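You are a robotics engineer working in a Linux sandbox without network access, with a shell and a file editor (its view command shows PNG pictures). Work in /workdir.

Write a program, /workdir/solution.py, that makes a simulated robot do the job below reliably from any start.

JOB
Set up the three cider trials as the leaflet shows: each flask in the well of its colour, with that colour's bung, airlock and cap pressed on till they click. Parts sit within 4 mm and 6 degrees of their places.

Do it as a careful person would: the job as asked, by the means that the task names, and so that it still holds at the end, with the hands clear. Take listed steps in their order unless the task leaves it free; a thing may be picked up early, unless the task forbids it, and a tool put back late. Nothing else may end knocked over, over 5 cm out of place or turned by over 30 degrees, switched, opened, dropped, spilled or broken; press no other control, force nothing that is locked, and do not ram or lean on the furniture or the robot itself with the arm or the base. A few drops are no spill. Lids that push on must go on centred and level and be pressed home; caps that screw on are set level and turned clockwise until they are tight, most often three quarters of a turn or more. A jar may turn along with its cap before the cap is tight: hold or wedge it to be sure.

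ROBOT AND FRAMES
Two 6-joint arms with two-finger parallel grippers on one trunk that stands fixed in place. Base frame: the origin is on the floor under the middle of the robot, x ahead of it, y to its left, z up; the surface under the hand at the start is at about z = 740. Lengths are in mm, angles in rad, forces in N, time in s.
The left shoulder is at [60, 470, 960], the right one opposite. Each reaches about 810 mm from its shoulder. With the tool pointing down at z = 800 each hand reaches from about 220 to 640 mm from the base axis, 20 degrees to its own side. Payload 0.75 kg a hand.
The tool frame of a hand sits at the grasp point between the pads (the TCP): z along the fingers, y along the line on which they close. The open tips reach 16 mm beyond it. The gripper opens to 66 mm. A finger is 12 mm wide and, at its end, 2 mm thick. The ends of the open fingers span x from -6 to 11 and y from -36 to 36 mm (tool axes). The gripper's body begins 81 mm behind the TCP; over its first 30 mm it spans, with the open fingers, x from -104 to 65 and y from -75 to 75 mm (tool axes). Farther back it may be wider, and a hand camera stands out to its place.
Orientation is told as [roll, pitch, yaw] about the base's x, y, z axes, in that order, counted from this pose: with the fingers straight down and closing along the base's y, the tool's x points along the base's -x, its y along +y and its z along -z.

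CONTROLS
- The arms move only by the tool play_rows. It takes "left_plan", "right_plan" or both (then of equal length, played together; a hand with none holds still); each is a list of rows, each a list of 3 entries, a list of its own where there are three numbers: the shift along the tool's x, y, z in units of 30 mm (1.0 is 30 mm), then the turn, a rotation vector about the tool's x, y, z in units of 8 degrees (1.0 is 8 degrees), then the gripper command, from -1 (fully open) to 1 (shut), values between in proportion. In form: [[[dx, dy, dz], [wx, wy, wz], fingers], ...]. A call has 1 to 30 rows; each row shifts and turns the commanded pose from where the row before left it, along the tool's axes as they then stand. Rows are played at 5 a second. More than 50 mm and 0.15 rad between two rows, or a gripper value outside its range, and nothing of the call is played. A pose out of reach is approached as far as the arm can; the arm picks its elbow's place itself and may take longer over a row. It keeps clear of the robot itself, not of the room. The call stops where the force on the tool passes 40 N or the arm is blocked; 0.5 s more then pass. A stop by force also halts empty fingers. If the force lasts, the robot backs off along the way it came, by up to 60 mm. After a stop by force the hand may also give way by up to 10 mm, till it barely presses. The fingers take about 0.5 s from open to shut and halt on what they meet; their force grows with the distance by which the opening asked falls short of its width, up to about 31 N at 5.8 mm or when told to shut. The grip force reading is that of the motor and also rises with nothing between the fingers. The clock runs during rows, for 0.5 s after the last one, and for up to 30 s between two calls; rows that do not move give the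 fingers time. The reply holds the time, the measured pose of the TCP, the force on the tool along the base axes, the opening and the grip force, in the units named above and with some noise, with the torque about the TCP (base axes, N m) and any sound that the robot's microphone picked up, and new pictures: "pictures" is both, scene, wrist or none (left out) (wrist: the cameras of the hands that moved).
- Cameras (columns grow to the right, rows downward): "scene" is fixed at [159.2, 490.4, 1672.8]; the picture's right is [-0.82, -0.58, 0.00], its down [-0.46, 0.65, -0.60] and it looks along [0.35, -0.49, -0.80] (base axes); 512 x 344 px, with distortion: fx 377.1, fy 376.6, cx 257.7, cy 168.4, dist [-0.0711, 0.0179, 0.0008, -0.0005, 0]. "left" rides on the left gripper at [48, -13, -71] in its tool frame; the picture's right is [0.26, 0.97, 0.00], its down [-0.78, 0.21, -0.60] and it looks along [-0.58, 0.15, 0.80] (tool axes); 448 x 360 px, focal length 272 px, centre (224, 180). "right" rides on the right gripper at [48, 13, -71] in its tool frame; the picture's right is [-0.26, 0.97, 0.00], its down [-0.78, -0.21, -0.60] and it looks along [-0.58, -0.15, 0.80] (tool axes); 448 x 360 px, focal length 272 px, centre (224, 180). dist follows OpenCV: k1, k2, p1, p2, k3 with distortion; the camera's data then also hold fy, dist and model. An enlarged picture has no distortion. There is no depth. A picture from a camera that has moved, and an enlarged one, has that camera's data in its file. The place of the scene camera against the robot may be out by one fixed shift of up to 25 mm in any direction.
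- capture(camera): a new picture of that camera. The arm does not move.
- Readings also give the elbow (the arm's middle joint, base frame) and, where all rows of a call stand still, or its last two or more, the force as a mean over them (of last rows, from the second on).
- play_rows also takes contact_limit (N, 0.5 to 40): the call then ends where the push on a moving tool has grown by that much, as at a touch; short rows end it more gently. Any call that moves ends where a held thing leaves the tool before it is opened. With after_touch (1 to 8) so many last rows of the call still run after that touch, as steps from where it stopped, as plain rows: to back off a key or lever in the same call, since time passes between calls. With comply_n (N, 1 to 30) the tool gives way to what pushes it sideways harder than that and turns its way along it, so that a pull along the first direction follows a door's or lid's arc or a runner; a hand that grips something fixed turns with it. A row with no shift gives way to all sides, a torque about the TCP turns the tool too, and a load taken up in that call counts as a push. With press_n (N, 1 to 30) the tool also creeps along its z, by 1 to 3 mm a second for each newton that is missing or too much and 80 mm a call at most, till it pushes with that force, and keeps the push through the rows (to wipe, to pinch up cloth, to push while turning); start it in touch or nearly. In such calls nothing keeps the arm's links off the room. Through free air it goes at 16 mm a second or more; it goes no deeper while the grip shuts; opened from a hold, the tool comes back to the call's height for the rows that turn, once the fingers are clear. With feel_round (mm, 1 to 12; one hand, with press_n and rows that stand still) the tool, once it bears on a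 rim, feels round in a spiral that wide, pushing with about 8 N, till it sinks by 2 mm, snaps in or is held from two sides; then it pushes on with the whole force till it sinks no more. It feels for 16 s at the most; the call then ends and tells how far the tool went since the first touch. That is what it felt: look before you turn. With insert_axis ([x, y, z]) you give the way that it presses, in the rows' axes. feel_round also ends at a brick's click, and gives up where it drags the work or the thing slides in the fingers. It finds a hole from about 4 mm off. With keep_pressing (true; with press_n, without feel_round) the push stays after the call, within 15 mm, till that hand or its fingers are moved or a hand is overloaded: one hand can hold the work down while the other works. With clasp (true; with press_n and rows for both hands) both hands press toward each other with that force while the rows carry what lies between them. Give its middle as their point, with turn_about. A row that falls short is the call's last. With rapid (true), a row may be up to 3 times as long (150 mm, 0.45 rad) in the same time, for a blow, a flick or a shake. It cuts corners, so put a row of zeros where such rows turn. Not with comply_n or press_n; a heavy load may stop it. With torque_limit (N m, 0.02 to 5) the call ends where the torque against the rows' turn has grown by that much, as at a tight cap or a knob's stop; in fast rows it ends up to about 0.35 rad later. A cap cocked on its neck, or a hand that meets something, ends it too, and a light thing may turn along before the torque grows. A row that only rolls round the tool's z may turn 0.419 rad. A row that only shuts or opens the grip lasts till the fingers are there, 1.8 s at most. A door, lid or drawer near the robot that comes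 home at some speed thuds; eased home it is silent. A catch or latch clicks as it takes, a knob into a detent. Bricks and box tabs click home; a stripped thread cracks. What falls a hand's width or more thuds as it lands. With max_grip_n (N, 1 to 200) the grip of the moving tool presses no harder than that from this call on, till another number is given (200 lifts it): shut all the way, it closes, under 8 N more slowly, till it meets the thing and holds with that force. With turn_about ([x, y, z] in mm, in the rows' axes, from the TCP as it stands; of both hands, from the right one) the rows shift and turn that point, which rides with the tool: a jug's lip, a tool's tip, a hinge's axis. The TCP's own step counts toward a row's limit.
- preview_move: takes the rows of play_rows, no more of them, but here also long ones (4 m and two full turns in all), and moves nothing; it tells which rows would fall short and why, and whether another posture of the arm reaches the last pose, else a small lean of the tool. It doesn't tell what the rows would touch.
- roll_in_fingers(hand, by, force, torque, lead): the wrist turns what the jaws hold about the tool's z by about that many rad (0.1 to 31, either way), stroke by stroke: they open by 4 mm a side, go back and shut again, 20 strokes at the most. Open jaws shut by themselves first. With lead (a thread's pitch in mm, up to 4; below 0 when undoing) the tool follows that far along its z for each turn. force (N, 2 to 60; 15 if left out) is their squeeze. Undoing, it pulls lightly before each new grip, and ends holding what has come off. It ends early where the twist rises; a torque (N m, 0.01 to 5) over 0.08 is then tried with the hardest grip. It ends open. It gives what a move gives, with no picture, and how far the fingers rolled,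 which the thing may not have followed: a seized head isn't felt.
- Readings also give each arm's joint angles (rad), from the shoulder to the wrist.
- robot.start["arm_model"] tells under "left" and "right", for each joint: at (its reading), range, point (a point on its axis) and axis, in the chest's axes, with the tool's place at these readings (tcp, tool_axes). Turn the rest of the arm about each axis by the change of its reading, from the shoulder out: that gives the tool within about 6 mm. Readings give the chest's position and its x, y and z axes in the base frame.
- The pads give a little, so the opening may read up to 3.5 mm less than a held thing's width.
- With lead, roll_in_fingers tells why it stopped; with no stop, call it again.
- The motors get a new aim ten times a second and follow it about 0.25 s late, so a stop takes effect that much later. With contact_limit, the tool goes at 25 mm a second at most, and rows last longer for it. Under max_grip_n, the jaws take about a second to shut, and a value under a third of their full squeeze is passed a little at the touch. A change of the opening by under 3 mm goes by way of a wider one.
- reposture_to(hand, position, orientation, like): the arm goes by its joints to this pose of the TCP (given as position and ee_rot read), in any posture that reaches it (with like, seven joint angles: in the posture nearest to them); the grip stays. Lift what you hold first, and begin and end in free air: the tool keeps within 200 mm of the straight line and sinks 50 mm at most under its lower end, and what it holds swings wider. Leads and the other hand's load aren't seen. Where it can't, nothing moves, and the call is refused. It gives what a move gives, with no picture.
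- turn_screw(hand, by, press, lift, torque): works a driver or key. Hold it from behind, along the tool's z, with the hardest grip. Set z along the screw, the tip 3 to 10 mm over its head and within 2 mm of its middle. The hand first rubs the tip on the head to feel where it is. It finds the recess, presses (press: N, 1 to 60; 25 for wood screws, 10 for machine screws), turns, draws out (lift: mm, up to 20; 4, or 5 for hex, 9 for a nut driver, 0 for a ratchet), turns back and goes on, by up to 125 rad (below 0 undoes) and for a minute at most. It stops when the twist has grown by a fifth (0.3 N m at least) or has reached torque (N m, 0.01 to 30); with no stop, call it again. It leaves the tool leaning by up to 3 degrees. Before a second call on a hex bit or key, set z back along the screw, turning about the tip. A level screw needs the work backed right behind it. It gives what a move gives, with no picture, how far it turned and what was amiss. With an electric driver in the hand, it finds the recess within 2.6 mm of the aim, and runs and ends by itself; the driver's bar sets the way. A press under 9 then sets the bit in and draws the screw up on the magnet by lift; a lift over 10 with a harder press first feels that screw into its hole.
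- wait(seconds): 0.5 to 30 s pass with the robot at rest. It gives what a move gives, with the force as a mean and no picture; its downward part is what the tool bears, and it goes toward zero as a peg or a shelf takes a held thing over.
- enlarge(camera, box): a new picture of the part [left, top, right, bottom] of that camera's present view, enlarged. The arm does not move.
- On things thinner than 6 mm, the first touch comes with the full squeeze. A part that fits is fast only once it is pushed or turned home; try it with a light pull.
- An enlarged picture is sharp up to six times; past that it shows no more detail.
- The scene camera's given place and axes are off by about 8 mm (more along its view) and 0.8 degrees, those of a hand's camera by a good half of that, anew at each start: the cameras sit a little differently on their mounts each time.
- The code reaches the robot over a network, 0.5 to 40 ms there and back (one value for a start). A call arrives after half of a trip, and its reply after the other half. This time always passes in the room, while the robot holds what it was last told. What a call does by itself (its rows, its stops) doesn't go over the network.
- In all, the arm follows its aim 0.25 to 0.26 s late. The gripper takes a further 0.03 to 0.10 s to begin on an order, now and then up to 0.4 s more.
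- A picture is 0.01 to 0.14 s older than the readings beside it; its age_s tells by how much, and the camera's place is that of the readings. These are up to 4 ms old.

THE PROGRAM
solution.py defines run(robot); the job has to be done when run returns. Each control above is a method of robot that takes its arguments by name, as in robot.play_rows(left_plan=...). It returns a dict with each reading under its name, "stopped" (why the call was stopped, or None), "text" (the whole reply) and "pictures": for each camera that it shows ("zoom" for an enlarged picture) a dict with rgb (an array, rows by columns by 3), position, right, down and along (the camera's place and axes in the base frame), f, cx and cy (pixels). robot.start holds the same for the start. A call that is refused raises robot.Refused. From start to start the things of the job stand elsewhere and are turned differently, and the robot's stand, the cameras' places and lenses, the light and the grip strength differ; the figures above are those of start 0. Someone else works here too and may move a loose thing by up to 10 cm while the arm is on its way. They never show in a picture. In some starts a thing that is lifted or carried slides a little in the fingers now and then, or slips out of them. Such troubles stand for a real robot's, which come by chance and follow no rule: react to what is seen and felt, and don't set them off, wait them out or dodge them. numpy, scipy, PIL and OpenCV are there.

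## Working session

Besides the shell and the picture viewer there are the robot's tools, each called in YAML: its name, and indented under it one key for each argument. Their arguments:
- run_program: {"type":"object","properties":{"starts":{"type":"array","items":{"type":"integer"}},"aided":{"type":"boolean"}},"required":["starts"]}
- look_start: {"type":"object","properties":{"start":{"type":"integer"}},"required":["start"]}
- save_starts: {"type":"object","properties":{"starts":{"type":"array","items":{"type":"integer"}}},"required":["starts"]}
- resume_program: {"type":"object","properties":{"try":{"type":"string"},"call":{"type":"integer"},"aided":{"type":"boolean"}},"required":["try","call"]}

Start 0 reads:
clock: 0.0
left_position: [317.5, 156.6, 1039.0]
left_ee_rot: [0.016, 0.012, -0.004]
left_force: [0.1, 0.2, -0.1]
left_moment: [-0.01, 0.03, 0.01]
left_opening: 65.7
left_gripper_force: 0.0
left_joint angles: [0.883, 0.169, 0.0, 1.424, 0.0, 1.567, 0.88]
left_elbow: [130.0, 384.6, 1243.9]
right_position: [326.6, -132.8, 1011.8]
right_ee_rot: [-0.018, 0.014, 0.003]
right_force: [-0.2, 0.3, -0.7]
right_moment: [0.0, -0.04, 0.0]
right_opening: 65.9
right_gripper_force: 0.0
right_joint angles: [0.901, 0.264, 0.0, 1.384, 0.002, 1.518, 0.897]
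right_elbow: [144.1, -362.2, 1233.8]
chest position: [-0.1, -0.1, 960.0]
chest axes: [[1.0, -0.0004, 0.0], [0.0004, 1.0, 0.0], [0.0, 0.0, 1.0]]
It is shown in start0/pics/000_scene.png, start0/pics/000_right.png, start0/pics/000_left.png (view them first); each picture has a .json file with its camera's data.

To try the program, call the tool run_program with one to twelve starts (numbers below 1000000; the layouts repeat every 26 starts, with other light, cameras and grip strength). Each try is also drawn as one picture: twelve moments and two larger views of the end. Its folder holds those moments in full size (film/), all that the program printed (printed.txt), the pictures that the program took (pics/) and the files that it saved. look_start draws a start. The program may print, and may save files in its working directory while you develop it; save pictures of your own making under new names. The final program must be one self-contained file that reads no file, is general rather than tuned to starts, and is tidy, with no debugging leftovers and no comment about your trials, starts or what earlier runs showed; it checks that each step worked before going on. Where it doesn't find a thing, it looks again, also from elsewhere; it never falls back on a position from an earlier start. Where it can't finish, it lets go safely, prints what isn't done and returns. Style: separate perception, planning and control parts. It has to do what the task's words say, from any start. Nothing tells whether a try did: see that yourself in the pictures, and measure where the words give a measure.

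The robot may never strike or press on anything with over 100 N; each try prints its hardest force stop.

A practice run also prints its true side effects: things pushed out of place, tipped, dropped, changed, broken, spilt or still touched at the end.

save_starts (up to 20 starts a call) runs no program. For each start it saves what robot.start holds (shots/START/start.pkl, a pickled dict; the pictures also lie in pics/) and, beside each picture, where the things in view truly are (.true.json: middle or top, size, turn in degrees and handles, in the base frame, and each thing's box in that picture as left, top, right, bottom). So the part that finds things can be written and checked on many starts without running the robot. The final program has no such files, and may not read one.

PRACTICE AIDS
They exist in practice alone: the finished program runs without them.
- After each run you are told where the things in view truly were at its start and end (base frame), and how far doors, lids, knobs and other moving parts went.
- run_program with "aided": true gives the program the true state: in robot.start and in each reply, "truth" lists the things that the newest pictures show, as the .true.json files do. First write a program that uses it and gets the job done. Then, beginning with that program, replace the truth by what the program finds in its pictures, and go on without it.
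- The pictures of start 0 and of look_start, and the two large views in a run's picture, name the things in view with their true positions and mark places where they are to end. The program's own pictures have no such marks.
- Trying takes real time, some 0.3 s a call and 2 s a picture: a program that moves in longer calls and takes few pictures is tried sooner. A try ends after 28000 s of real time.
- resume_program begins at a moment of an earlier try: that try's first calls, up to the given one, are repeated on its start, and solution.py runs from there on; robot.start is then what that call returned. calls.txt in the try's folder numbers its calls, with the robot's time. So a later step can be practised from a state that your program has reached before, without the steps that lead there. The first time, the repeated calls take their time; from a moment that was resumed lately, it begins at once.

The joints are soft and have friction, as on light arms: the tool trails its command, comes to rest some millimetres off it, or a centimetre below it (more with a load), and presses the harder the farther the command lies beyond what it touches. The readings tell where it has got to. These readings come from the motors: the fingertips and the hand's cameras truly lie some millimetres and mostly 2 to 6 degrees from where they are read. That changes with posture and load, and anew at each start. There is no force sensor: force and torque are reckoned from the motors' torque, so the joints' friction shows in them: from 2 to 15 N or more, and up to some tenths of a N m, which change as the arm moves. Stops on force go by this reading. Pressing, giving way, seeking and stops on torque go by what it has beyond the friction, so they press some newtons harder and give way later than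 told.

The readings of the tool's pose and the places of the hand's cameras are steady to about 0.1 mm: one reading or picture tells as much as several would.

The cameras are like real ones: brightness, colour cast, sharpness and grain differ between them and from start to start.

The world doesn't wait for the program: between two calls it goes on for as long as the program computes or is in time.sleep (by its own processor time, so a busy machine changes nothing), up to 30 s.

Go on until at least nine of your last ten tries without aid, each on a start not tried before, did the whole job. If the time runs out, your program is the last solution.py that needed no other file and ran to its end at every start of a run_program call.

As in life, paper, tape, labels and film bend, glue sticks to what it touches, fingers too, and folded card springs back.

```bash
cd /workdir; ls -laR . | head -50; cat start0/pics/*.json; nproc; free -g; python3 -c "import cv2, scipy, numpy; print(cv2.__version__, scipy.__version__, numpy.__version__)"
```

```text
.:
total 16
drwxr-xr-x  4 agent agent 4096 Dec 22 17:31 .
drwxr-xr-x 22 root  root  4096 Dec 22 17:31 ..
drwxr-xr-x  2 agent agent 4096 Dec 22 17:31 pics
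drwxr-xr-x  3 agent agent 4096 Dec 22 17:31 start0

./pics:
total 8
drwxr-xr-x 2 agent agent 4096 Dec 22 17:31 .
drwxr-xr-x 4 agent agent 4096 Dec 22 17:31 ..

./start0:
total 12
drwxr-xr-x 3 agent agent 4096 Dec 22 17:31 .
drwxr-xr-x 4 agent agent 4096 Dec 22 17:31 ..
drwxr-xr-x 2 agent agent 4096 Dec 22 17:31 pics

./start0/pics:
total 688
drwxr-xr-x 2 agent agent   4096 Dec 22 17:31 .
drwxr-xr-x 3 agent agent   4096 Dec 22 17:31 ..
-rw-r--r-- 1 agent agent    195 Jan  1  1970 000_left.json
-rw-r--r-- 1 agent agent 208946 Jan  1  1970 000_left.png
-rw-r--r-- 1 agent agent    199 Jan  1  1970 000_right.json
-rw-r--r-- 1 agent agent 207365 Jan  1  1970 000_right.png
-rw-r--r-- 1 agent agent    276 Jan  1  1970 000_scene.json
-rw-r--r-- 1 agent agent 258868 Jan  1  1970 000_scene.png
{"position": [269.4, 143.4, 1109.9], "right": [-0.2526, 0.9674, 0.0181], "down": [0.7836, 0.1936, 0.5903], "along": [0.5675, 0.1632, -0.8071], "f": 271.6, "cx": 224.0, "cy": 180.0, "age_s": 0.14}{"position": [280.2, -118.4, 1083.6], "right": [0.2525, 0.9674, -0.0203], "down": [0.7844, -0.1923, 0.5897], "along": [0.5665, -0.1649, -0.8074], "f": 271.6, "cx": 224.0, "cy": 180.0, "age_s": 0.114}{"position": [159.2, 490.4, 1672.8], "right": [-0.8164, -0.5774, 0.0], "down": [-0.4627, 0.6543, -0.5982], "along": [0.3454, -0.4884, -0.8014], "f": 377.1, "cx": 257.7, "cy": 168.4, "fy": 376.6, "dist": [-0.0711, 0.0179, 0.0008, -0.0005, 0], "model": "radial", "age_s": 0.123}2
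               total        used        free      shared  buff/cache   available
Mem:               3           0           3           0           0           3
Swap:              0           0           0
4.12.0 1.16.1 2.3.5
```

View /workdir/start0/pics/000_scene.png

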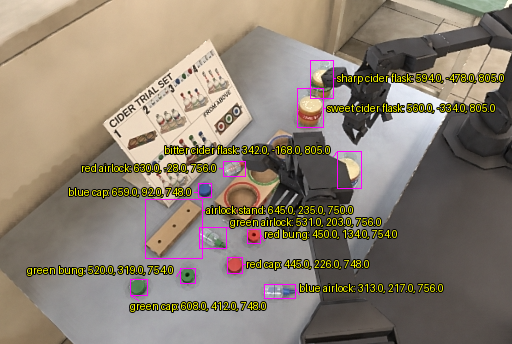

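View /workdir/start0/pics/000_right.png

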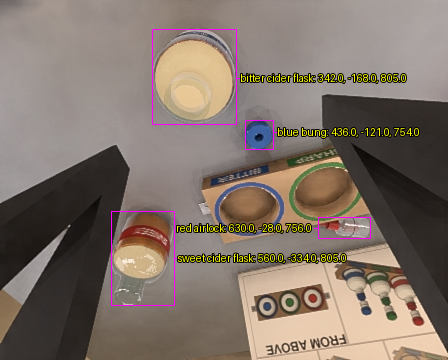

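View /workdir/start0/pics/000_left.png

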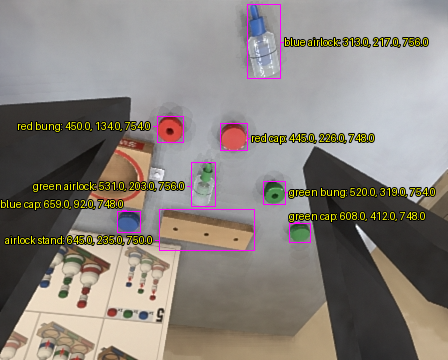

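save_starts:
  starts: [0,1,2,3,4,5,6,7,8,9,10,11,12]

```text
shots/0: start.pkl, pics/000_scene.true.json, pics/000_right.true.json, pics/000_left.true.json
shots/1: start.pkl, pics/000_scene.true.json, pics/000_right.true.json, pics/000_left.true.json
shots/2: start.pkl, pics/000_scene.true.json, pics/000_right.true.json, pics/000_left.true.json
shots/3: start.pkl, pics/000_scene.true.json, pics/000_right.true.json, pics/000_left.true.json
shots/4: start.pkl, pics/000_scene.true.json, pics/000_right.true.json, pics/000_left.true.json
shots/5: start.pkl, pics/000_scene.true.json, pics/000_right.true.json, pics/000_left.true.json
shots/6: start.pkl, pics/000_scene.true.json, pics/000_right.true.json, pics/000_left.true.json
shots/7: start.pkl, pics/000_scene.true.json, pics/000_right.true.json, pics/000_left.true.json
shots/8: start.pkl, pics/000_scene.true.json, pics/000_right.true.json, pics/000_left.true.json
shots/9: start.pkl, pics/000_scene.true.json, pics/000_right.true.json, pics/000_left.true.json
shots/10: start.pkl, pics/000_scene.true.json, pics/000_right.true.json, pics/000_left.true.json
shots/11: start.pkl, pics/000_scene.true.json, pics/000_right.true.json, pics/000_left.true.json
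shots/12: start.pkl, pics/000_scene.true.json, pics/000_right.true.json, pics/000_left.true.json
```

look_start:
  start: 1

```text
clock: 0.0
left_position: [309.3, 171.9, 1055.5]
left_ee_rot: [0.016, 0.015, -0.004]
left_force: [0.0, 0.4, -0.5]
left_moment: [0.0, 0.02, -0.02]
left_opening: 65.8
left_gripper_force: 0.1
left_joint angles: [0.873, 0.113, 0.0, 1.445, 0.002, 1.606, 0.869]
left_elbow: [123.1, 399.7, 1251.3]
right_position: [390.6, -143.4, 957.5]
right_ee_rot: [-0.016, 0.014, 0.004]
right_force: [-0.4, 0.2, -0.2]
right_moment: [-0.03, 0.0, 0.01]
right_opening: 66.0
right_gripper_force: 0.1
right_joint angles: [0.78, 0.41, 0.0, 1.344, 0.0, 1.41, 0.775]
right_elbow: [182.5, -348.6, 1209.3]
chest position: [0.1, 0.2, 959.8]
chest axes: [[1.0, -0.0004, 0.0], [0.0004, 1.0, 0.0], [0.0, 0.0, 1.0]]
pictures: runs/002_start1/pics/000_scene.png, runs/002_start1/pics/000_right.png, runs/002_start1/pics/000_left.png
```

```bash
cd /workdir; ls shots/0 shots/0/pics; cat shots/0/pics/000_scene.true.json; echo; cat shots/0/pics/000_right.true.json; python3 -c "
import pickle
d=pickle.load(open('shots/0/start.pkl','rb'))
for k,v in d.items():
    if k=='pictures':
        for c,p in v.items(): print(c,{a:(b.shape if a=='rgb' else b) for a,b in p.items()})
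    else: print(k,repr(v))
"
```

```text
shots/0:
pics
start.pkl

shots/0/pics:
000_left.json
000_left.png
000_left.true.json
000_right.json
000_right.png
000_right.true.json
000_scene.json
000_scene.png
000_scene.true.json
{"time_s": 0.0, "things": [{"name": "sweet cider flask", "centre": [560.0, -334.0, 805.0], "size": [80.0, 80.0, 130.0], "yaw": -138.0, "tilt": 0, "foot_top_z": [740.0, 870.0], "box": [297, 88, 323, 127]}, {"name": "sharp cider flask", "centre": [594.0, -478.0, 805.0], "size": [80.0, 80.0, 130.0], "yaw": -139.0, "tilt": 0, "foot_top_z": [740.0, 870.0], "box": [310, 60, 333, 98]}, {"name": "bitter cider flask", "centre": [342.0, -168.0, 805.0], "size": [80.0, 80.0, 130.0], "yaw": 104.0, "tilt": 0, "foot_top_z": [740.0, 870.0], "box": [337, 151, 361, 188]}, {"name": "red bung", "centre": [450.0, 134.0, 754.0], "size": [34.0, 32.0, 29.0], "yaw": 35.0, "tilt": 0, "foot_top_z": [740.0, 769.0], "box": [247, 229, 260, 243]}, {"name": "red airlock", "centre": [630.0, -28.0, 756.0], "size": [32.0, 31.0, 76.0], "yaw": -24.0, "tilt": 90, "foot_top_z": [740.0, 771.0], "box": [223, 161, 245, 176]}, {"name": "red cap", "centre": [445.0, 226.0, 748.0], "size": [39.0, 39.0, 16.0], "yaw": -126.0, "tilt": 0, "foot_top_z": [740.0, 756.0], "box": [227, 257, 242, 273]}, {"name": "green bung", "centre": [520.0, 319.0, 754.0], "size": [34.0, 32.0, 29.0], "yaw": 145.0, "tilt": 0, "foot_top_z": [740.0, 769.0], "box": [180, 268, 195, 283]}, {"name": "green airlock", "centre": [531.0, 203.0, 756.0], "size": [32.0, 31.0, 76.0], "yaw": 92.0, "tilt": 90, "foot_top_z": [740.0, 771.0], "box": [199, 227, 226, 248]}, {"name": "green cap", "centre": [608.0, 412.0, 748.0], "size": [39.0, 39.0, 16.0], "yaw": 125.0, "tilt": 0, "foot_top_z": [740.0, 756.0], "box": [130, 279, 147, 295]}, {"name":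 "blue bung", "centre": [436.0, -121.0, 754.0], "size": [34.0, 32.0, 29.0], "yaw": -50.0, "tilt": 0, "foot_top_z": [740.0, 769.0]}, {"name": "blue airlock", "centre": [313.0, 217.0, 756.0], "size": [32.0, 31.0, 76.0], "yaw": 124.0, "tilt": 90, "foot_top_z": [740.0, 771.0], "box": [264, 284, 295, 298]}, {"name": "blue cap", "centre": [659.0, 92.0, 748.0], "size": [39.0, 39.0, 16.0], "yaw": 81.0, "tilt": 0, "foot_top_z": [740.0, 756.0], "box": [198, 183, 211, 197]}, {"name": "airlock stand", "centre": [645.0, 235.0, 750.0], "size": [170.0, 52.0, 20.0], "yaw": -90.0, "tilt": 0, "foot_top_z": [740.0, 760.0], "box": [145, 199, 202, 258]}]}
{"time_s": 0.0, "things": [{"name": "sweet cider flask", "centre": [560.0, -334.0, 805.0], "size": [80.0, 80.0, 130.0], "yaw": -138.0, "tilt": 0, "foot_top_z": [740.0, 870.0], "box": [111, 211, 174, 305]}, {"name": "sharp cider flask", "centre": [594.0, -478.0, 805.0], "size": [80.0, 80.0, 130.0], "yaw": -139.0, "tilt": 0, "foot_top_z": [740.0, 870.0]}, {"name": "bitter cider flask", "centre": [342.0, -168.0, 805.0], "size": [80.0, 80.0, 130.0], "yaw": 104.0, "tilt": 0, "foot_top_z": [740.0, 870.0], "box": [152, 29, 236, 124]}, {"name": "red bung", "centre": [450.0, 134.0, 754.0], "size": [34.0, 32.0, 29.0], "yaw": 35.0, "tilt": 0, "foot_top_z": [740.0, 769.0]}, {"name": "red airlock", "centre": [630.0, -28.0, 756.0], "size": [32.0, 31.0, 76.0], "yaw": -24.0, "tilt": 90, "foot_top_z": [740.0, 771.0], "box": [318, 217, 370, 238]}, {"name": "red cap", "centre": [445.0, 226.0, 748.0], "size": [39.0, 39.0, 16.0], "yaw": -126.0, "tilt": 0, "foot_top_z": [740.0, 756.0]}, {"name": "green bung", "centre": [520.0, 319.0, 754.0], "size": [34.0, 32.0, 29.0], "yaw": 145.0, "tilt": 0, "foot_top_z": [740.0, 769.0]}, {"name": "green airlock", "centre": [531.0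, 203.0, 756.0], "size": [32.0, 31.0, 76.0], "yaw": 92.0, "tilt": 90, "foot_top_z": [740.0, 771.0]}, {"name": "green cap", "centre": [608.0, 412.0, 748.0], "size": [39.0, 39.0, 16.0], "yaw": 125.0, "tilt": 0, "foot_top_z": [740.0, 756.0]}, {"name": "blue bung", "centre": [436.0, -121.0, 754.0], "size": [34.0, 32.0, 29.0], "yaw": -50.0, "tilt": 0, "foot_top_z": [740.0, 769.0], "box": [245, 120, 273, 149]}, {"name": "blue airlock", "centre": [313.0, 217.0, 756.0], "size": [32.0, 31.0, 76.0], "yaw": 124.0, "tilt": 90, "foot_top_z": [740.0, 771.0]}, {"name": "blue cap", "centre": [659.0, 92.0, 748.0], "size": [39.0, 39.0, 16.0], "yaw": 81.0, "tilt": 0, "foot_top_z": [740.0, 756.0]}, {"name": "airlock stand", "centre": [645.0, 235.0, 750.0], "size": [170.0, 52.0, 20.0], "yaw": -90.0, "tilt": 0, "foot_top_z": [740.0, 760.0]}]}stopped None
text 'clock: 0.0\nleft_position: [317.5, 156.6, 1039.0]\nleft_ee_rot: [0.016, 0.012, -0.004]\nleft_force: [0.1, 0.2, -0.1]\nleft_moment: [-0.01, 0.03, 0.01]\nleft_opening: 65.7\nleft_gripper_force: 0.0\nleft_joint angles: [0.883, 0.169, 0.0, 1.424, 0.0, 1.567, 0.88]\nleft_elbow: [130.0, 384.6, 1243.9]\nright_position: [326.6, -132.8, 1011.8]\nright_ee_rot: [-0.018, 0.014, 0.003]\nright_force: [-0.2, 0.3, -0.7]\nright_moment: [0.0, -0.04, 0.0]\nright_opening: 65.9\nright_gripper_force: 0.0\nright_joint angles: [0.901, 0.264, 0.0, 1.384, 0.002, 1.518, 0.897]\nright_elbow: [144.1, -362.2, 1233.8]\nchest position: [-0.1, -0.1, 960.0]\nchest axes: [[1.0, -0.0004, 0.0], [0.0004, 1.0, 0.0], [0.0, 0.0, 1.0]]'
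clock 0.0
left_position [317.5, 156.6, 1039.0]
left_ee_rot [0.016, 0.012, -0.004]
left_force [0.1, 0.2, -0.1]
left_moment [-0.01, 0.03, 0.01]
left_opening 65.7
left_gripper_force 0.0
left_joint angles [0.883, 0.169, 0.0, 1.424, 0.0, 1.567, 0.88]
left_elbow [130.0, 384.6, 1243.9]
right_position [326.6, -132.8, 1011.8]
right_ee_rot [-0.018, 0.014, 0.003]
right_force [-0.2, 0.3, -0.7]
right_moment [0.0, -0.04, 0.0]
right_opening 65.9
right_gripper_force 0.0
right_joint angles [0.901, 0.264, 0.0, 1.384, 0.002, 1.518, 0.897]
right_elbow [144.1, -362.2, 1233.8]
chest position [-0.1, -0.1, 960.0]
chest axes [[1.0, -0.0004, 0.0], [0.0004, 1.0, 0.0], [0.0, 0.0, 1.0]]
scene {'position': array([ 159.2,  490.4, 1672.8]), 'right': array([-0.8164, -0.5774,  0.    ]), 'down': array([-0.4627,  0.6543, -0.5982]), 'along': array([ 0.3454, -0.4884, -0.8014]), 'f': 377.1, 'cx': 257.7, 'cy': 168.4, 'fy': 376.6, 'dist': array([-0.0711,  0.0179,  0.0008, -0.0005,  0.    ]), 'model': 'radial', 'age_s': 0.123, 'rgb': (344, 512, 3)}
right {'position': array([ 280.2, -118.4, 1083.6]), 'right': array([ 0.2525,  0.9674, -0.0203]), 'down': array([ 0.7844, -0.1923,  0.5897]), 'along': array([ 0.5665, -0.1649, -0.8074]), 'f': 271.6, 'cx': 224.0, 'cy': 180.0, 'age_s': 0.114, 'rgb': (360, 448, 3)}
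left {'position': array([ 269.4,  143.4, 1109.9]), 'right': array([-0.2526,  0.9674,  0.0181]), 'down': array([0.7836, 0.1936, 0.5903]), 'along': array([ 0.5675,  0.1632, -0.8071]), 'f': 271.6, 'cx': 224.0, 'cy': 180.0, 'age_s': 0.14, 'rgb': (360, 448, 3)}
arm_model {'left': {'at': [0.88261, 0.16965, 0.0, 1.42454, 0.00087, 1.56765, 0.87895], 'range': [[-3.05433, 3.05433], [-1.81514, 1.22173], [0.0, 0.0], [0.03491, 3.10669], [-3.05433, 3.05433], [-1.8326, 2.19911], [-3.05433, 3.05433]], 'point': [[60.0, 470.0, -48.1], [60.0, 470.0, 0.0], [60.0, 470.0, 0.0], [129.4, 385.6, 285.6], [256.4, 231.1, 281.0], [319.9, 153.9, 278.6], [318.5, 155.5, 173.9]], 'axis': [[0.0, 0.0, -1.0], [0.7724, 0.6351, 0.0], [0.0, 0.0, 0.0], [0.7724, 0.6351, 0.0], [-0.635, 0.7722, 0.0234], [0.7724, 0.6352, -0.0008], [0.0135, -0.0152, 0.9998]], 'slides': [False, False, False, False, False, False, False], 'tcp': [317.3, 156.9, 78.9], 'tool_axes': [[-0.9999, 0.0028, 0.0128], [0.003, 0.9999, 0.0151], [-0.0127, 0.0152, -0.9998]]}, 'right': {'at': [0.90146, 0.26337, 0.0, 1.38352, 0.00087, 1.51791, 0.89623], 'range': [[-3.05433, 3.05433], [-1.81514, 1.22173], [0.0, 0.0], [0.03491, 3.10669], [-3.05433, 3.05433], [-1.8326, 2.19911], [-3.05433, 3.05433]], 'point': [[60.0, -470.0, -48.0], [60.0, -470.0, 0.0], [60.0, -470.0, 0.0], [144.1, -363.7, 274.2], [267.9, -207.3, 259.0], [329.7, -129.1, 251.4], [328.1, -130.9, 146.7]], 'axis': [[0.0, 0.0, 1.0], [-0.7842, 0.6205, 0.0], [0.0, 0.0, 0.0], [-0.7842, 0.6205, 0.0], [0.6187, 0.782, -0.076], [-0.7842, 0.6205, 0.0009], [-0.0151, -0.0176, -0.9997]], 'slides': [False, False, False, False, False, False, False], 'tcp': [326.8, -132.6, 51.7], 'tool_axes': [[-0.9999, -0.0042, 0.0144], [-0.0044, 0.9998, -0.0175], [-0.0143, -0.0176, -0.9997]]}}
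```

save_starts:
  starts: [13,14,15,16,17,18,19,20,21,22,23,24,25]

```text
shots/13: start.pkl, pics/000_scene.true.json, pics/000_right.true.json, pics/000_left.true.json
shots/14: start.pkl, pics/000_scene.true.json, pics/000_right.true.json, pics/000_left.true.json
shots/15: start.pkl, pics/000_scene.true.json, pics/000_right.true.json, pics/000_left.true.json
shots/16: start.pkl, pics/000_scene.true.json, pics/000_right.true.json, pics/000_left.true.json
shots/17: start.pkl, pics/000_scene.true.json, pics/000_right.true.json, pics/000_left.true.json
shots/18: start.pkl, pics/000_scene.true.json, pics/000_right.true.json, pics/000_left.true.json
shots/19: start.pkl, pics/000_scene.true.json, pics/000_right.true.json, pics/000_left.true.json
shots/20: start.pkl, pics/000_scene.true.json, pics/000_right.true.json, pics/000_left.true.json
shots/21: start.pkl, pics/000_scene.true.json, pics/000_right.true.json, pics/000_left.true.json
shots/22: start.pkl, pics/000_scene.true.json, pics/000_right.true.json, pics/000_left.true.json
shots/23: start.pkl, pics/000_scene.true.json, pics/000_right.true.json, pics/000_left.true.json
shots/24: start.pkl, pics/000_scene.true.json, pics/000_right.true.json, pics/000_left.true.json
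shots/25: start.pkl, pics/000_scene.true.json, pics/000_right.true.json, pics/000_left.true.json
```

```bash
cd /workdir; mkdir -p dev; cat > dev/montage.py <<'EOF'
import pickle, numpy as np, cv2, sys
ims=[]
for s in range(26):
    d=pickle.load(open(f'shots/{s}/start.pkl','rb'))
    p=d['pictures']['scene'] if 'pictures' in d else d['scene']
    im=p['rgb'][:,:,::-1].copy()
    cv2.putText(im,str(s),(5,20),0,0.7,(0,0,255),2)
    ims.append(im)
for k in range(3):
    sub=ims[k*9:(k+1)*9]
    while len(sub)<9: sub.append(np.zeros_like(ims[0]))
    cv2.imwrite(f'dev/m{k}.png',np.vstack([np.hstack(sub[i*3:i*3+3]) for i in range(3)]))
EOF
python3 dev/montage.py; python3 -c "
import pickle
d=pickle.load(open('shots/0/start.pkl','rb')); print(d.keys())"
```

```text
dict_keys(['stopped', 'text', 'clock', 'left_position', 'left_ee_rot', 'left_force', 'left_moment', 'left_opening', 'left_gripper_force', 'left_joint angles', 'left_elbow', 'right_position', 'right_ee_rot', 'right_force', 'right_moment', 'right_opening', 'right_gripper_force', 'right_joint angles', 'right_elbow', 'chest position', 'chest axes', 'pictures', 'arm_model'])
```

View /workdir/dev/m0.png

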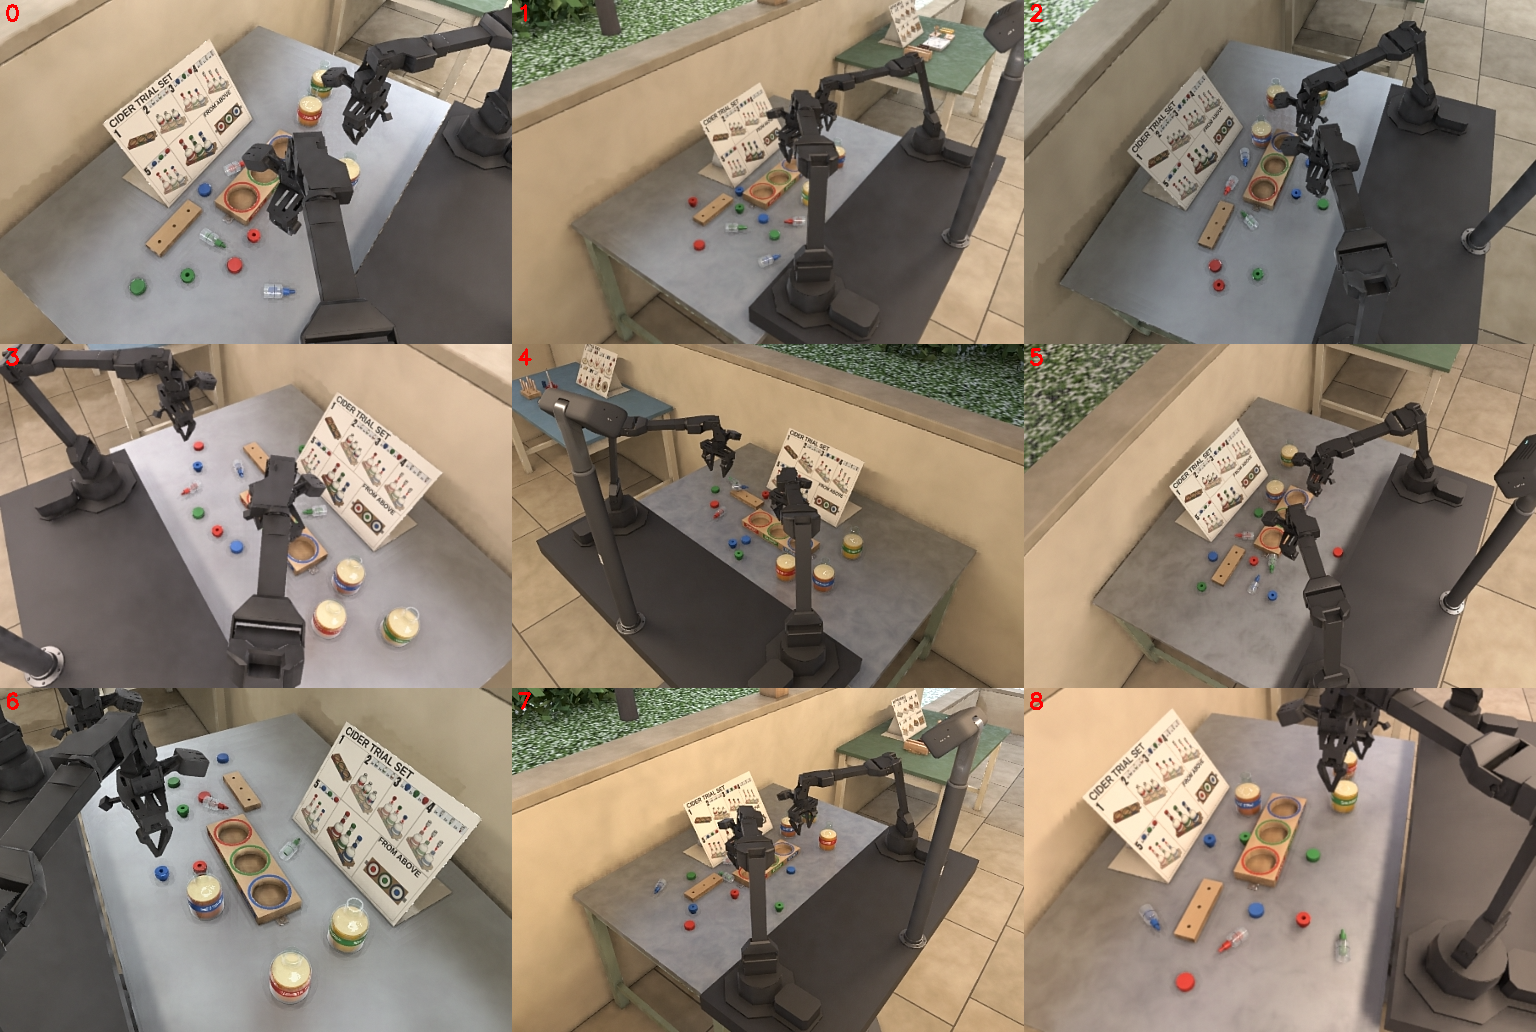

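View /workdir/dev/m1.png

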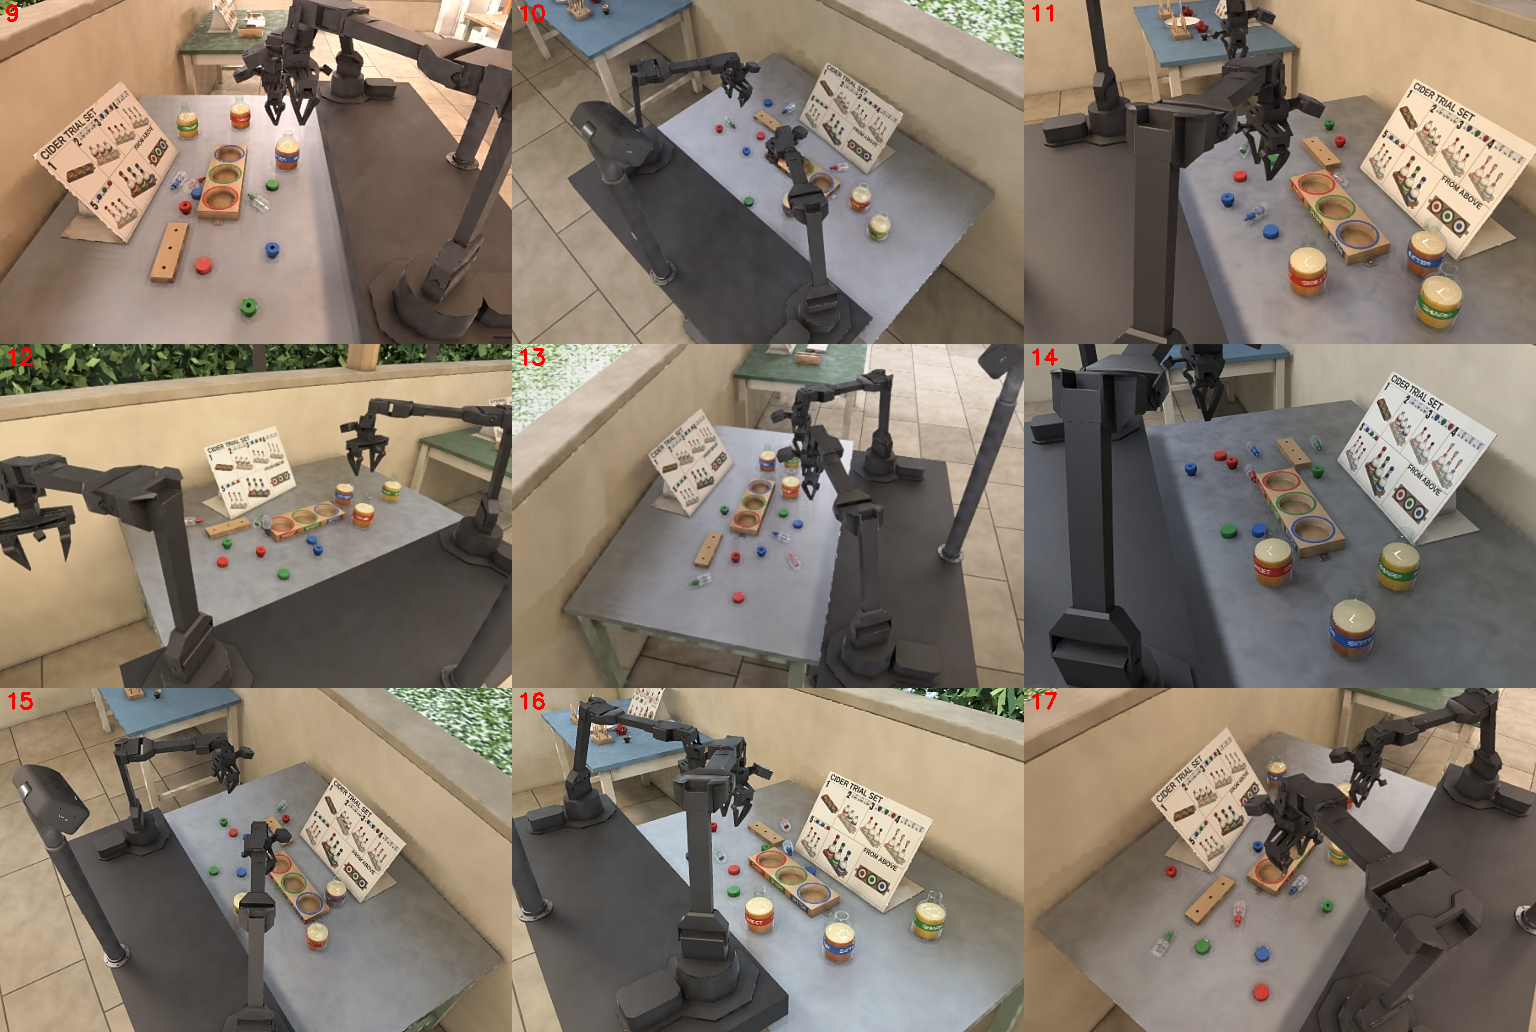

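```bash
cd /workdir; cat > dev/lay.py <<'EOF'
import json
for s in range(26):
    t={}
    for c in ['scene','left','right']:
        for x in json.load(open(f'shots/{s}/pics/000_{c}.true.json'))['things']: t[x['name']]=x
    print(s,' '.join(f"{''.join(w[:2] for w in n.split())}:{x['centre'][0]:.0f},{x['centre'][1]:.0f}"+(f"@{x['yaw']:.0f}" if 'airlock' in n else '')+(f"T{x['tilt']}" if (x['tilt']!=0)!=(n.endswith('airlock')) else '') for n,x in t.items()))
EOF
python3 dev/lay.py
```

```text
0 swcifl:560,-334 shcifl:594,-478 bicifl:342,-168 rebu:450,134 reai:630,-28@-24 reca:445,226 grbu:520,319 grai:531,203@92 grca:608,412 blbu:436,-121 blai:313,217@124 blca:659,92 aist:645,235@-90
1 swcifl:617,-402 shcifl:327,19 bicifl:373,-252 rebu:680,307 reai:310,165@-50 reca:512,452 grbu:512,231 grai:460,315@125 grca:332,260 blbu:577,152 blai:274,366@152 blca:414,215 citrle:728,-70 aist:595,285@-90
2 swcifl:611,-418 shcifl:453,-497 bicifl:590,-212 rebu:494,375 reai:616,33@-3 reca:536,318 grbu:396,301 grai:502,131@-119 grca:282,-15 blbu:381,-16 blai:614,-100@27 blca:378,-169 citrle:800,-45 aist:595,185@-90
3 swcifl:430,-224 shcifl:570,-335 bicifl:549,-156 rebu:314,177 reai:315,383@101 reca:432,571 grbu:752,340 grai:617,89@67 grca:295,281 blbu:380,463 blai:501,376@165 blca:340,104 aist:595,385@-90
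4 swcifl:349,-163 shcifl:613,-277 bicifl:400,-296 rebu:655,227 reai:418,286@101 reca:455,357 grbu:292,31 grai:636,424@-10 grca:534,441 blbu:321,97 blai:603,340@-141 blca:381,82 aist:586,281@-90
5 swcifl:463,-381 shcifl:629,-411 bicifl:590,-198 rebu:514,130 reai:608,42@-65 reca:241,-60 grbu:635,314 grai:446,107@21 grca:612,-88 blbu:382,226 blai:465,210@-175 blca:672,179 aist:595,185@-90 citrle:791,-93
6 swcifl:485,-373 shcifl:649,-330 bicifl:403,-116 rebu:426,-10 reai:552,201@39 reca:536,258 grbu:456,216 grai:668,-44@-61 grca:474,369 blbu:334,15 blai:368,252@-67 blca:660,422
7 swcifl:375,-391 shcifl:574,-529 bicifl:580,-366 rebu:463,144 reai:625,-13@121 reca:480,371 grbu:282,91 grai:575,81@-90 grca:690,167 blbu:527,308 blai:728,307@25 blca:391,-132 aist:595,185@-90
8 swcifl:408,-212 shcifl:379,-49 bicifl:659,42 rebu:391,399 reai:534,497@-31 reca:597,616 grbu:617,184 grai:289,434@-168 grca:420,184 blbu:713,219 blai:743,498@56 blca:511,398
9 swcifl:480,-355 shcifl:674,-284 bicifl:304,-97 rebu:589,141 reai:584,30@-41 reca:507,325 grbu:393,434 grai:392,101@47 grca:350,23 blbu:347,281 blai:640,25@-14 blca:569,69
10 swcifl:539,-274 shcifl:487,-404 bicifl:330,-98 rebu:402,422 reai:617,-102@53 reca:511,265 grai:463,414@170 grca:233,46 blbu:400,238 blai:712,287@86 blca:683,391 aist:595,285@-90
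11 swcifl:385,-230 shcifl:588,-400 bicifl:647,-280 rebu:729,264 reai:621,92@17 reca:373,204 grbu:751,383 grai:433,348@-29 grca:492,254 blbu:306,98 blai:356,21@115 blca:370,-52 aist:645,235@-90
12 swcifl:435,-357 shcifl:523,-619 bicifl:602,-405 rebu:451,103 reai:743,238@156 reca:474,235 grbu:546,186 grai:626,10@-137 grca:328,89 blbu:365,-78 blai:544,24@173T0 blca:432,-104
13 swcifl:413,-323 shcifl:451,-552 bicifl:556,-499 rebu:533,110 reai:327,72@-146 reca:476,277 grbu:652,-138 grai:622,242@-48 grca:417,-186 blbu:449,59 blai:400,-44@71 blca:347,-133
14 swcifl:370,-194 shcifl:608,-291 bicifl:446,-402 rebu:399,273 reai:438,192@174 reca:380,343 grbu:617,147 grai:684,305@170 grca:316,-26 blbu:279,275 blai:484,331@-179 blca:386,-46 aist:595,285@-90
15 swcifl:435,-247 shcifl:273,0 bicifl:604,-125 rebu:663,326 reai:501,225@-7 reca:423,376 grbu:412,445 grai:684,402@123 grca:256,228 blbu:456,311 blai:542,327@-122 blca:350,164 aist:595,285@-90 citrle:771,18
16 swcifl:304,-305 shcifl:665,-594 bicifl:410,-510 rebu:455,233 reai:694,100@-22 reca:380,-42 grbu:529,-13 grai:382,59@-12 grca:320,-139 blbu:294,98 blai:596,-56@152 blca:577,-193 aist:595,85@-90 citrle:716,-263
17 swcifl:462,-233 shcifl:349,18 bicifl:754,-203 rebu:765,382 reai:491,381@31 reca:308,523 grbu:289,220 grai:606,568@-170 grca:513,514 blbu:596,144 blai:402,205@-3 blca:365,439 aist:595,385@-90
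18 swcifl:606,-394 shcifl:380,-407 bicifl:328,-241 rebu:613,72 reai:615,-142@-166 reca:385,118 grbu:461,427 grai:476,326@79 grca:272,385 blbu:495,244 blai:359,219@124 blca:682,403 aist:595,285@-90 citrle:777,89
19 swcifl:310,-230 shcifl:575,-337 bicifl:589,-210 rebu:393,446 reai:352,286@-2 reca:398,99 grbu:533,471 grai:648,432@-124 grca:411,312 blbu:344,40 blai:307,120@10 blca:727,327 aist:595,285@-90
20 swcifl:369,-165 shcifl:448,-446 bicifl:634,-317 rebu:565,222 reai:682,56@-130 reca:474,358 grbu:405,10 grai:328,172@-130 grca:424,-60 blbu:469,204 blai:654,109@112 blca:435,97 aist:646,245@-90
21 swcifl:558,-350 shcifl:298,-50 bicifl:607,-216 rebu:329,85 reai:355,114@71 reca:483,296 grbu:692,429 grai:372,298@-106 grca:703,322 blbu:522,414 blca:637,77 aist:595,285@-90
22 swcifl:392,-398 shcifl:670,-395 bicifl:598,-248 rebu:430,186 reai:415,-24@169 reca:477,328 grbu:459,123 grai:714,178@98 grca:446,243 blbu:340,263 blai:333,1@118 blca:387,-179 aist:595,185@-90
23 swcifl:386,-253 shcifl:550,-355 bicifl:393,-136 rebu:284,59 reai:375,424@-27 reca:455,248 grbu:524,299 grai:635,-44@-13 grca:477,431 blbu:712,273 blai:223,149@28 blca:370,-31
24 swcifl:579,-410 shcifl:606,-237 bicifl:350,-298 rebu:355,-148 reai:349,104@-119 reca:290,240 grbu:478,225 grai:682,184@135 grca:476,349 blbu:499,120 blai:569,302@168 blca:344,14 aist:595,135@-90
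25 swcifl:454,-276 shcifl:548,-400 bicifl:342,-16 rebu:408,275 reai:350,490@-49 reca:304,141 grbu:511,343 grai:686,382@-165 grca:491,259 blbu:380,364 blai:545,509@-28 blca:390,89 aist:595,285@-90 citrle:756,-104
```

```bash
cd /workdir; cat > solution.py <<'EOF'
import numpy as np
def run(robot):
    print(robot.start.keys())
    for t in robot.start.get('truth',[]): print(t)
    for box in ([310,20,480,200],[320,25,400,105],[380,55,470,135],[305,80,390,160],[360,110,450,200],[220,110,330,220],[220,190,310,270],[150,85,250,165],[210,85,310,165]):
        r=robot.enlarge(camera='scene',box=box)
        z=r['pictures']['zoom']
        print({k:(v.shape if k=='rgb' else v) for k,v in z.items()})
    print(r['text'])
    print([m for m in dir(robot) if not m.startswith('_')])
EOF
```

```text
(no output)
```

run_program:
  starts: [14]
  aided: true

```text
start 14: the program ran to its end; ended at 0 s after 9 calls; force stops 0; side effects: none; picture: runs/004_start14/film.png
truly, at the start (base frame, mm): sweet cider flask middle [370.0, -194.0, 805.0], turned -63.0 degrees; sharp cider flask middle [608.0, -291.0, 805.0], turned 54.0 degrees; bitter cider flask middle [446.0, -402.0, 805.0], turned -115.0 degrees; red bung middle [399.0, 273.0, 754.0], turned 152.0 degrees; red airlock middle [438.0, 192.0, 756.0], turned 174.0 degrees; red cap middle [380.0, 343.0, 748.0], turned -33.0 degrees; green bung middle [617.0, 147.0, 754.0], turned 18.0 degrees; green airlock middle [684.0, 305.0, 756.0], turned 170.0 degrees; green cap middle [316.0, -26.0, 748.0], turned 13.0 degrees; blue bung middle [279.0, 275.0, 754.0], turned 22.0 degrees; blue airlock middle [484.0, 331.0, 756.0], turned -179.0 degrees; blue cap middle [386.0, -46.0, 748.0], turned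 87.0 degrees; airlock stand middle [595.0, 285.0, 750.0], turned -90.0 degrees
truly, at the end (base frame, mm): sweet cider flask middle [370.0, -194.0, 805.0], turned -63.0 degrees; sharp cider flask middle [608.0, -291.0, 805.0], turned 54.0 degrees; bitter cider flask middle [446.0, -402.0, 805.0], turned -115.0 degrees; red bung middle [399.0, 273.0, 754.0], turned 152.0 degrees; red airlock middle [438.0, 192.0, 756.0], turned 174.0 degrees; red cap middle [380.0, 343.0, 748.0], turned -33.0 degrees; green bung middle [617.0, 147.0, 754.0], turned 18.0 degrees; green airlock middle [684.0, 305.0, 756.0], turned 170.0 degrees; green cap middle [316.0, -26.0, 748.0], turned 13.0 degrees; blue bung middle [279.0, 275.0, 754.0], turned 22.0 degrees; blue airlock middle [484.0, 331.0, 756.0], turned -179.0 degrees; blue cap middle [386.0, -46.0, 748.0], turned 87.0 degrees; airlock stand middle [595.0, 285.0, 750.0], turned -90.0 degrees
, 'centre': [595.0, 285.0, 750.0], 'size': [170.0, 52.0, 20.0], 'yaw': -90.0, 'tilt': 0, 'foot_top_z': [740.0, 760.0]}
{'position': array([ 144.9, -829.7, 1415.2]), 'right': array([ 0.9444, -0.3287,  0.    ]), 'down': array([-0.1894, -0.5443, -0.8172]), 'along': array([ 0.2686,  0.7718, -0.5763]), 'f': 820.3, 'cx': 3.2, 'cy': 285.4, 'age_s': 0.099, 'rgb': (346, 512, 3)}
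{'position': array([ 144.9, -829.7, 1415.2]), 'right': array([ 0.9444, -0.3287,  0.    ]), 'down': array([-0.1894, -0.5443, -0.8172]), 'along': array([ 0.2686,  0.7718, -0.5763]), 'f': 1844.3, 'cx': -179.2, 'cy': 613.2, 'age_s': 0.099, 'rgb': (346, 512, 3)}
{'position': array([ 144.9, -829.7, 1415.2]), 'right': array([ 0.9444, -0.3287,  0.    ]), 'down': array([-0.1894, -0.5443, -0.8172]), 'along': array([ 0.2686,  0.7718, -0.5763]), 'f': 1838.6, 'cx': -456.5, 'cy': 486.6, 'age_s': 0.109, 'rgb': (346, 512, 3)}
{'position': array([ 144.9, -829.7, 1415.2]), 'right': array([ 0.9444, -0.3287,  0.    ]), 'down': array([-0.1894, -0.5443, -0.8172]), 'along': array([ 0.2686,  0.7718, -0.5763]), 'f': 1871.4, 'cx': -129.9, 'cy': 381.4, 'age_s': 0.119, 'rgb': (346, 512, 3)}
{'position': array([ 144.9, -829.7, 1415.2]), 'right': array([ 0.9444, -0.3287,  0.    ]), 'down': array([-0.1894, -0.5443, -0.8172]), 'along': array([ 0.2686,  0.7718, -0.5763]), 'f': 1659.0, 'cx': -307.4, 'cy': 224.6, 'age_s': 0.119, 'rgb': (346, 512, 3)}
{'position': array([ 144.9, -829.7, 1415.2]), 'right': array([ 0.9444, -0.3287,  0.    ]), 'down': array([-0.1894, -0.5443, -0.8172]), 'along': array([ 0.2686,  0.7718, -0.5763]), 'f': 1373.0, 'cx': 201.5, 'cy': 183.5, 'age_s': 0.072, 'rgb': (346, 512, 3)}
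{'position': array([ 144.9, -829.7, 1415.2]), 'right': array([ 0.9444, -0.3287,  0.    ]), 'down': array([-0.1894, -0.5443, -0.8172]), 'along': array([ 0.2686,  0.7718, -0.5763]), 'f': 1883.3, 'cx': 224.3, 'cy': -92.8, 'age_s': 0.082, 'rgb': (346, 512, 3)}
{'position': array([ 144.9, -829.7, 1415.2]), 'right': array([ 0.9444, -0.3287,  0.    ]), 'down': array([-0.1894, -0.5443, -0.8172]), 'along': array([ 0.2686,  0.7718, -0.5763]), 'f': 1879.3, 'cx': 504.6, 'cy': 360.1, 'age_s': 0.092, 'rgb': (346, 512, 3)}
{'position': array([ 144.9, -829.7, 1415.2]), 'right': array([ 0.9444, -0.3287,  0.    ]), 'down': array([-0.1894, -0.5443, -0.8172]), 'along': array([ 0.2686,  0.7718, -0.5763]), 'f': 1885.3, 'cx': 246.1, 'cy': 360.1, 'age_s': 0.102, 'rgb': (346, 512, 3)}
4.30 times; it has an f, cx and cy of its own
['Refused', 'start']
```

```bash
cd /workdir; ls -R runs/004_start14 | head -60; cat runs/004_start14/calls.txt; head -c 1200 runs/004_start14/printed.txt; cat > dev/mont.py <<'EOF'
import sys, cv2, numpy as np
out=sys.argv[1]; cols=int(sys.argv[2]); fs=sys.argv[3:]
ims=[cv2.imread(f) for f in fs]
h=max(i.shape[0] for i in ims); w=max(i.shape[1] for i in ims)
P=[]
for f,i in zip(fs,ims):
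    p=np.zeros((h,w,3),np.uint8); p[:i.shape[0],:i.shape[1]]=i
    cv2.putText(p,f.split('/')[-1][:-4],(3,14),0,0.45,(0,255,255),1); P.append(p)
while len(P)%cols: P.append(np.zeros((h,w,3),np.uint8))
cv2.imwrite(out,np.vstack([np.hstack(P[i:i+cols]) for i in range(0,len(P),cols)]))
EOF
python3 dev/mont.py dev/a.png 3 runs/004_start14/pics/*zoom*.png
```

```text
runs/004_start14:
calls.txt
film
film.png
pics
printed.txt
solution.py

runs/004_start14/film:
00_0s.png
01_0s.png
02_0s.png
03_0s.png
04_0s.png
05_0s.png
06_0s.png
07_0s.png
08_0s.png
09_0s.png
10_0s.png
11_0s.png

runs/004_start14/pics:
000_left.json
000_left.png
000_right.json
000_right.png
000_scene.json
000_scene.png
001_zoom.json
001_zoom.png
002_zoom.json
002_zoom.png
003_zoom.json
003_zoom.png
004_zoom.json
004_zoom.png
005_zoom.json
005_zoom.png
006_zoom.json
006_zoom.png
007_zoom.json
007_zoom.png
008_zoom.json
008_zoom.png
009_zoom.json
009_zoom.png
1 0.0 s enlarge
2 0.0 s enlarge
3 0.0 s enlarge
4 0.1 s enlarge
5 0.1 s enlarge
6 0.1 s enlarge
7 0.1 s enlarge
8 0.1 s enlarge
9 0.1 s enlarge
dict_keys(['stopped', 'text', 'clock', 'left_position', 'left_ee_rot', 'left_force', 'left_moment', 'left_opening', 'left_gripper_force', 'left_joint angles', 'left_elbow', 'right_position', 'right_ee_rot', 'right_force', 'right_moment', 'right_opening', 'right_gripper_force', 'right_joint angles', 'right_elbow', 'chest position', 'chest axes', 'truth', 'pictures', 'arm_model'])
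{'name': 'sweet cider flask', 'centre': [370.0, -194.0, 805.0], 'size': [80.0, 80.0, 130.0], 'yaw': -63.0, 'tilt': 0, 'foot_top_z': [740.0, 870.0]}
{'name': 'sharp cider flask', 'centre': [608.0, -291.0, 805.0], 'size': [80.0, 80.0, 130.0], 'yaw': 54.0, 'tilt': 0, 'foot_top_z': [740.0, 870.0]}
{'name': 'bitter cider flask', 'centre': [446.0, -402.0, 805.0], 'size': [80.0, 80.0, 130.0], 'yaw': -115.0, 'tilt': 0, 'foot_top_z': [740.0, 870.0]}
{'name': 'red bung', 'centre': [399.0, 273.0, 754.0], 'size': [34.0, 32.0, 29.0], 'yaw': 152.0, 'tilt': 0, 'foot_top_z': [740.0, 769.0]}
{'name': 'red airlock', 'centre': [438.0, 192.0, 756.0], 'size': [32.0, 31.0, 76.0], 'yaw': 174.0, 'tilt': 90, 'foot_top_z': [740.0, 771.0]}
{'name': 'red cap', 'centre': [380.0, 343.0, 748.0], 'size': [39.0, 39.0, 16.0], 'yaw': -33.0, 
```

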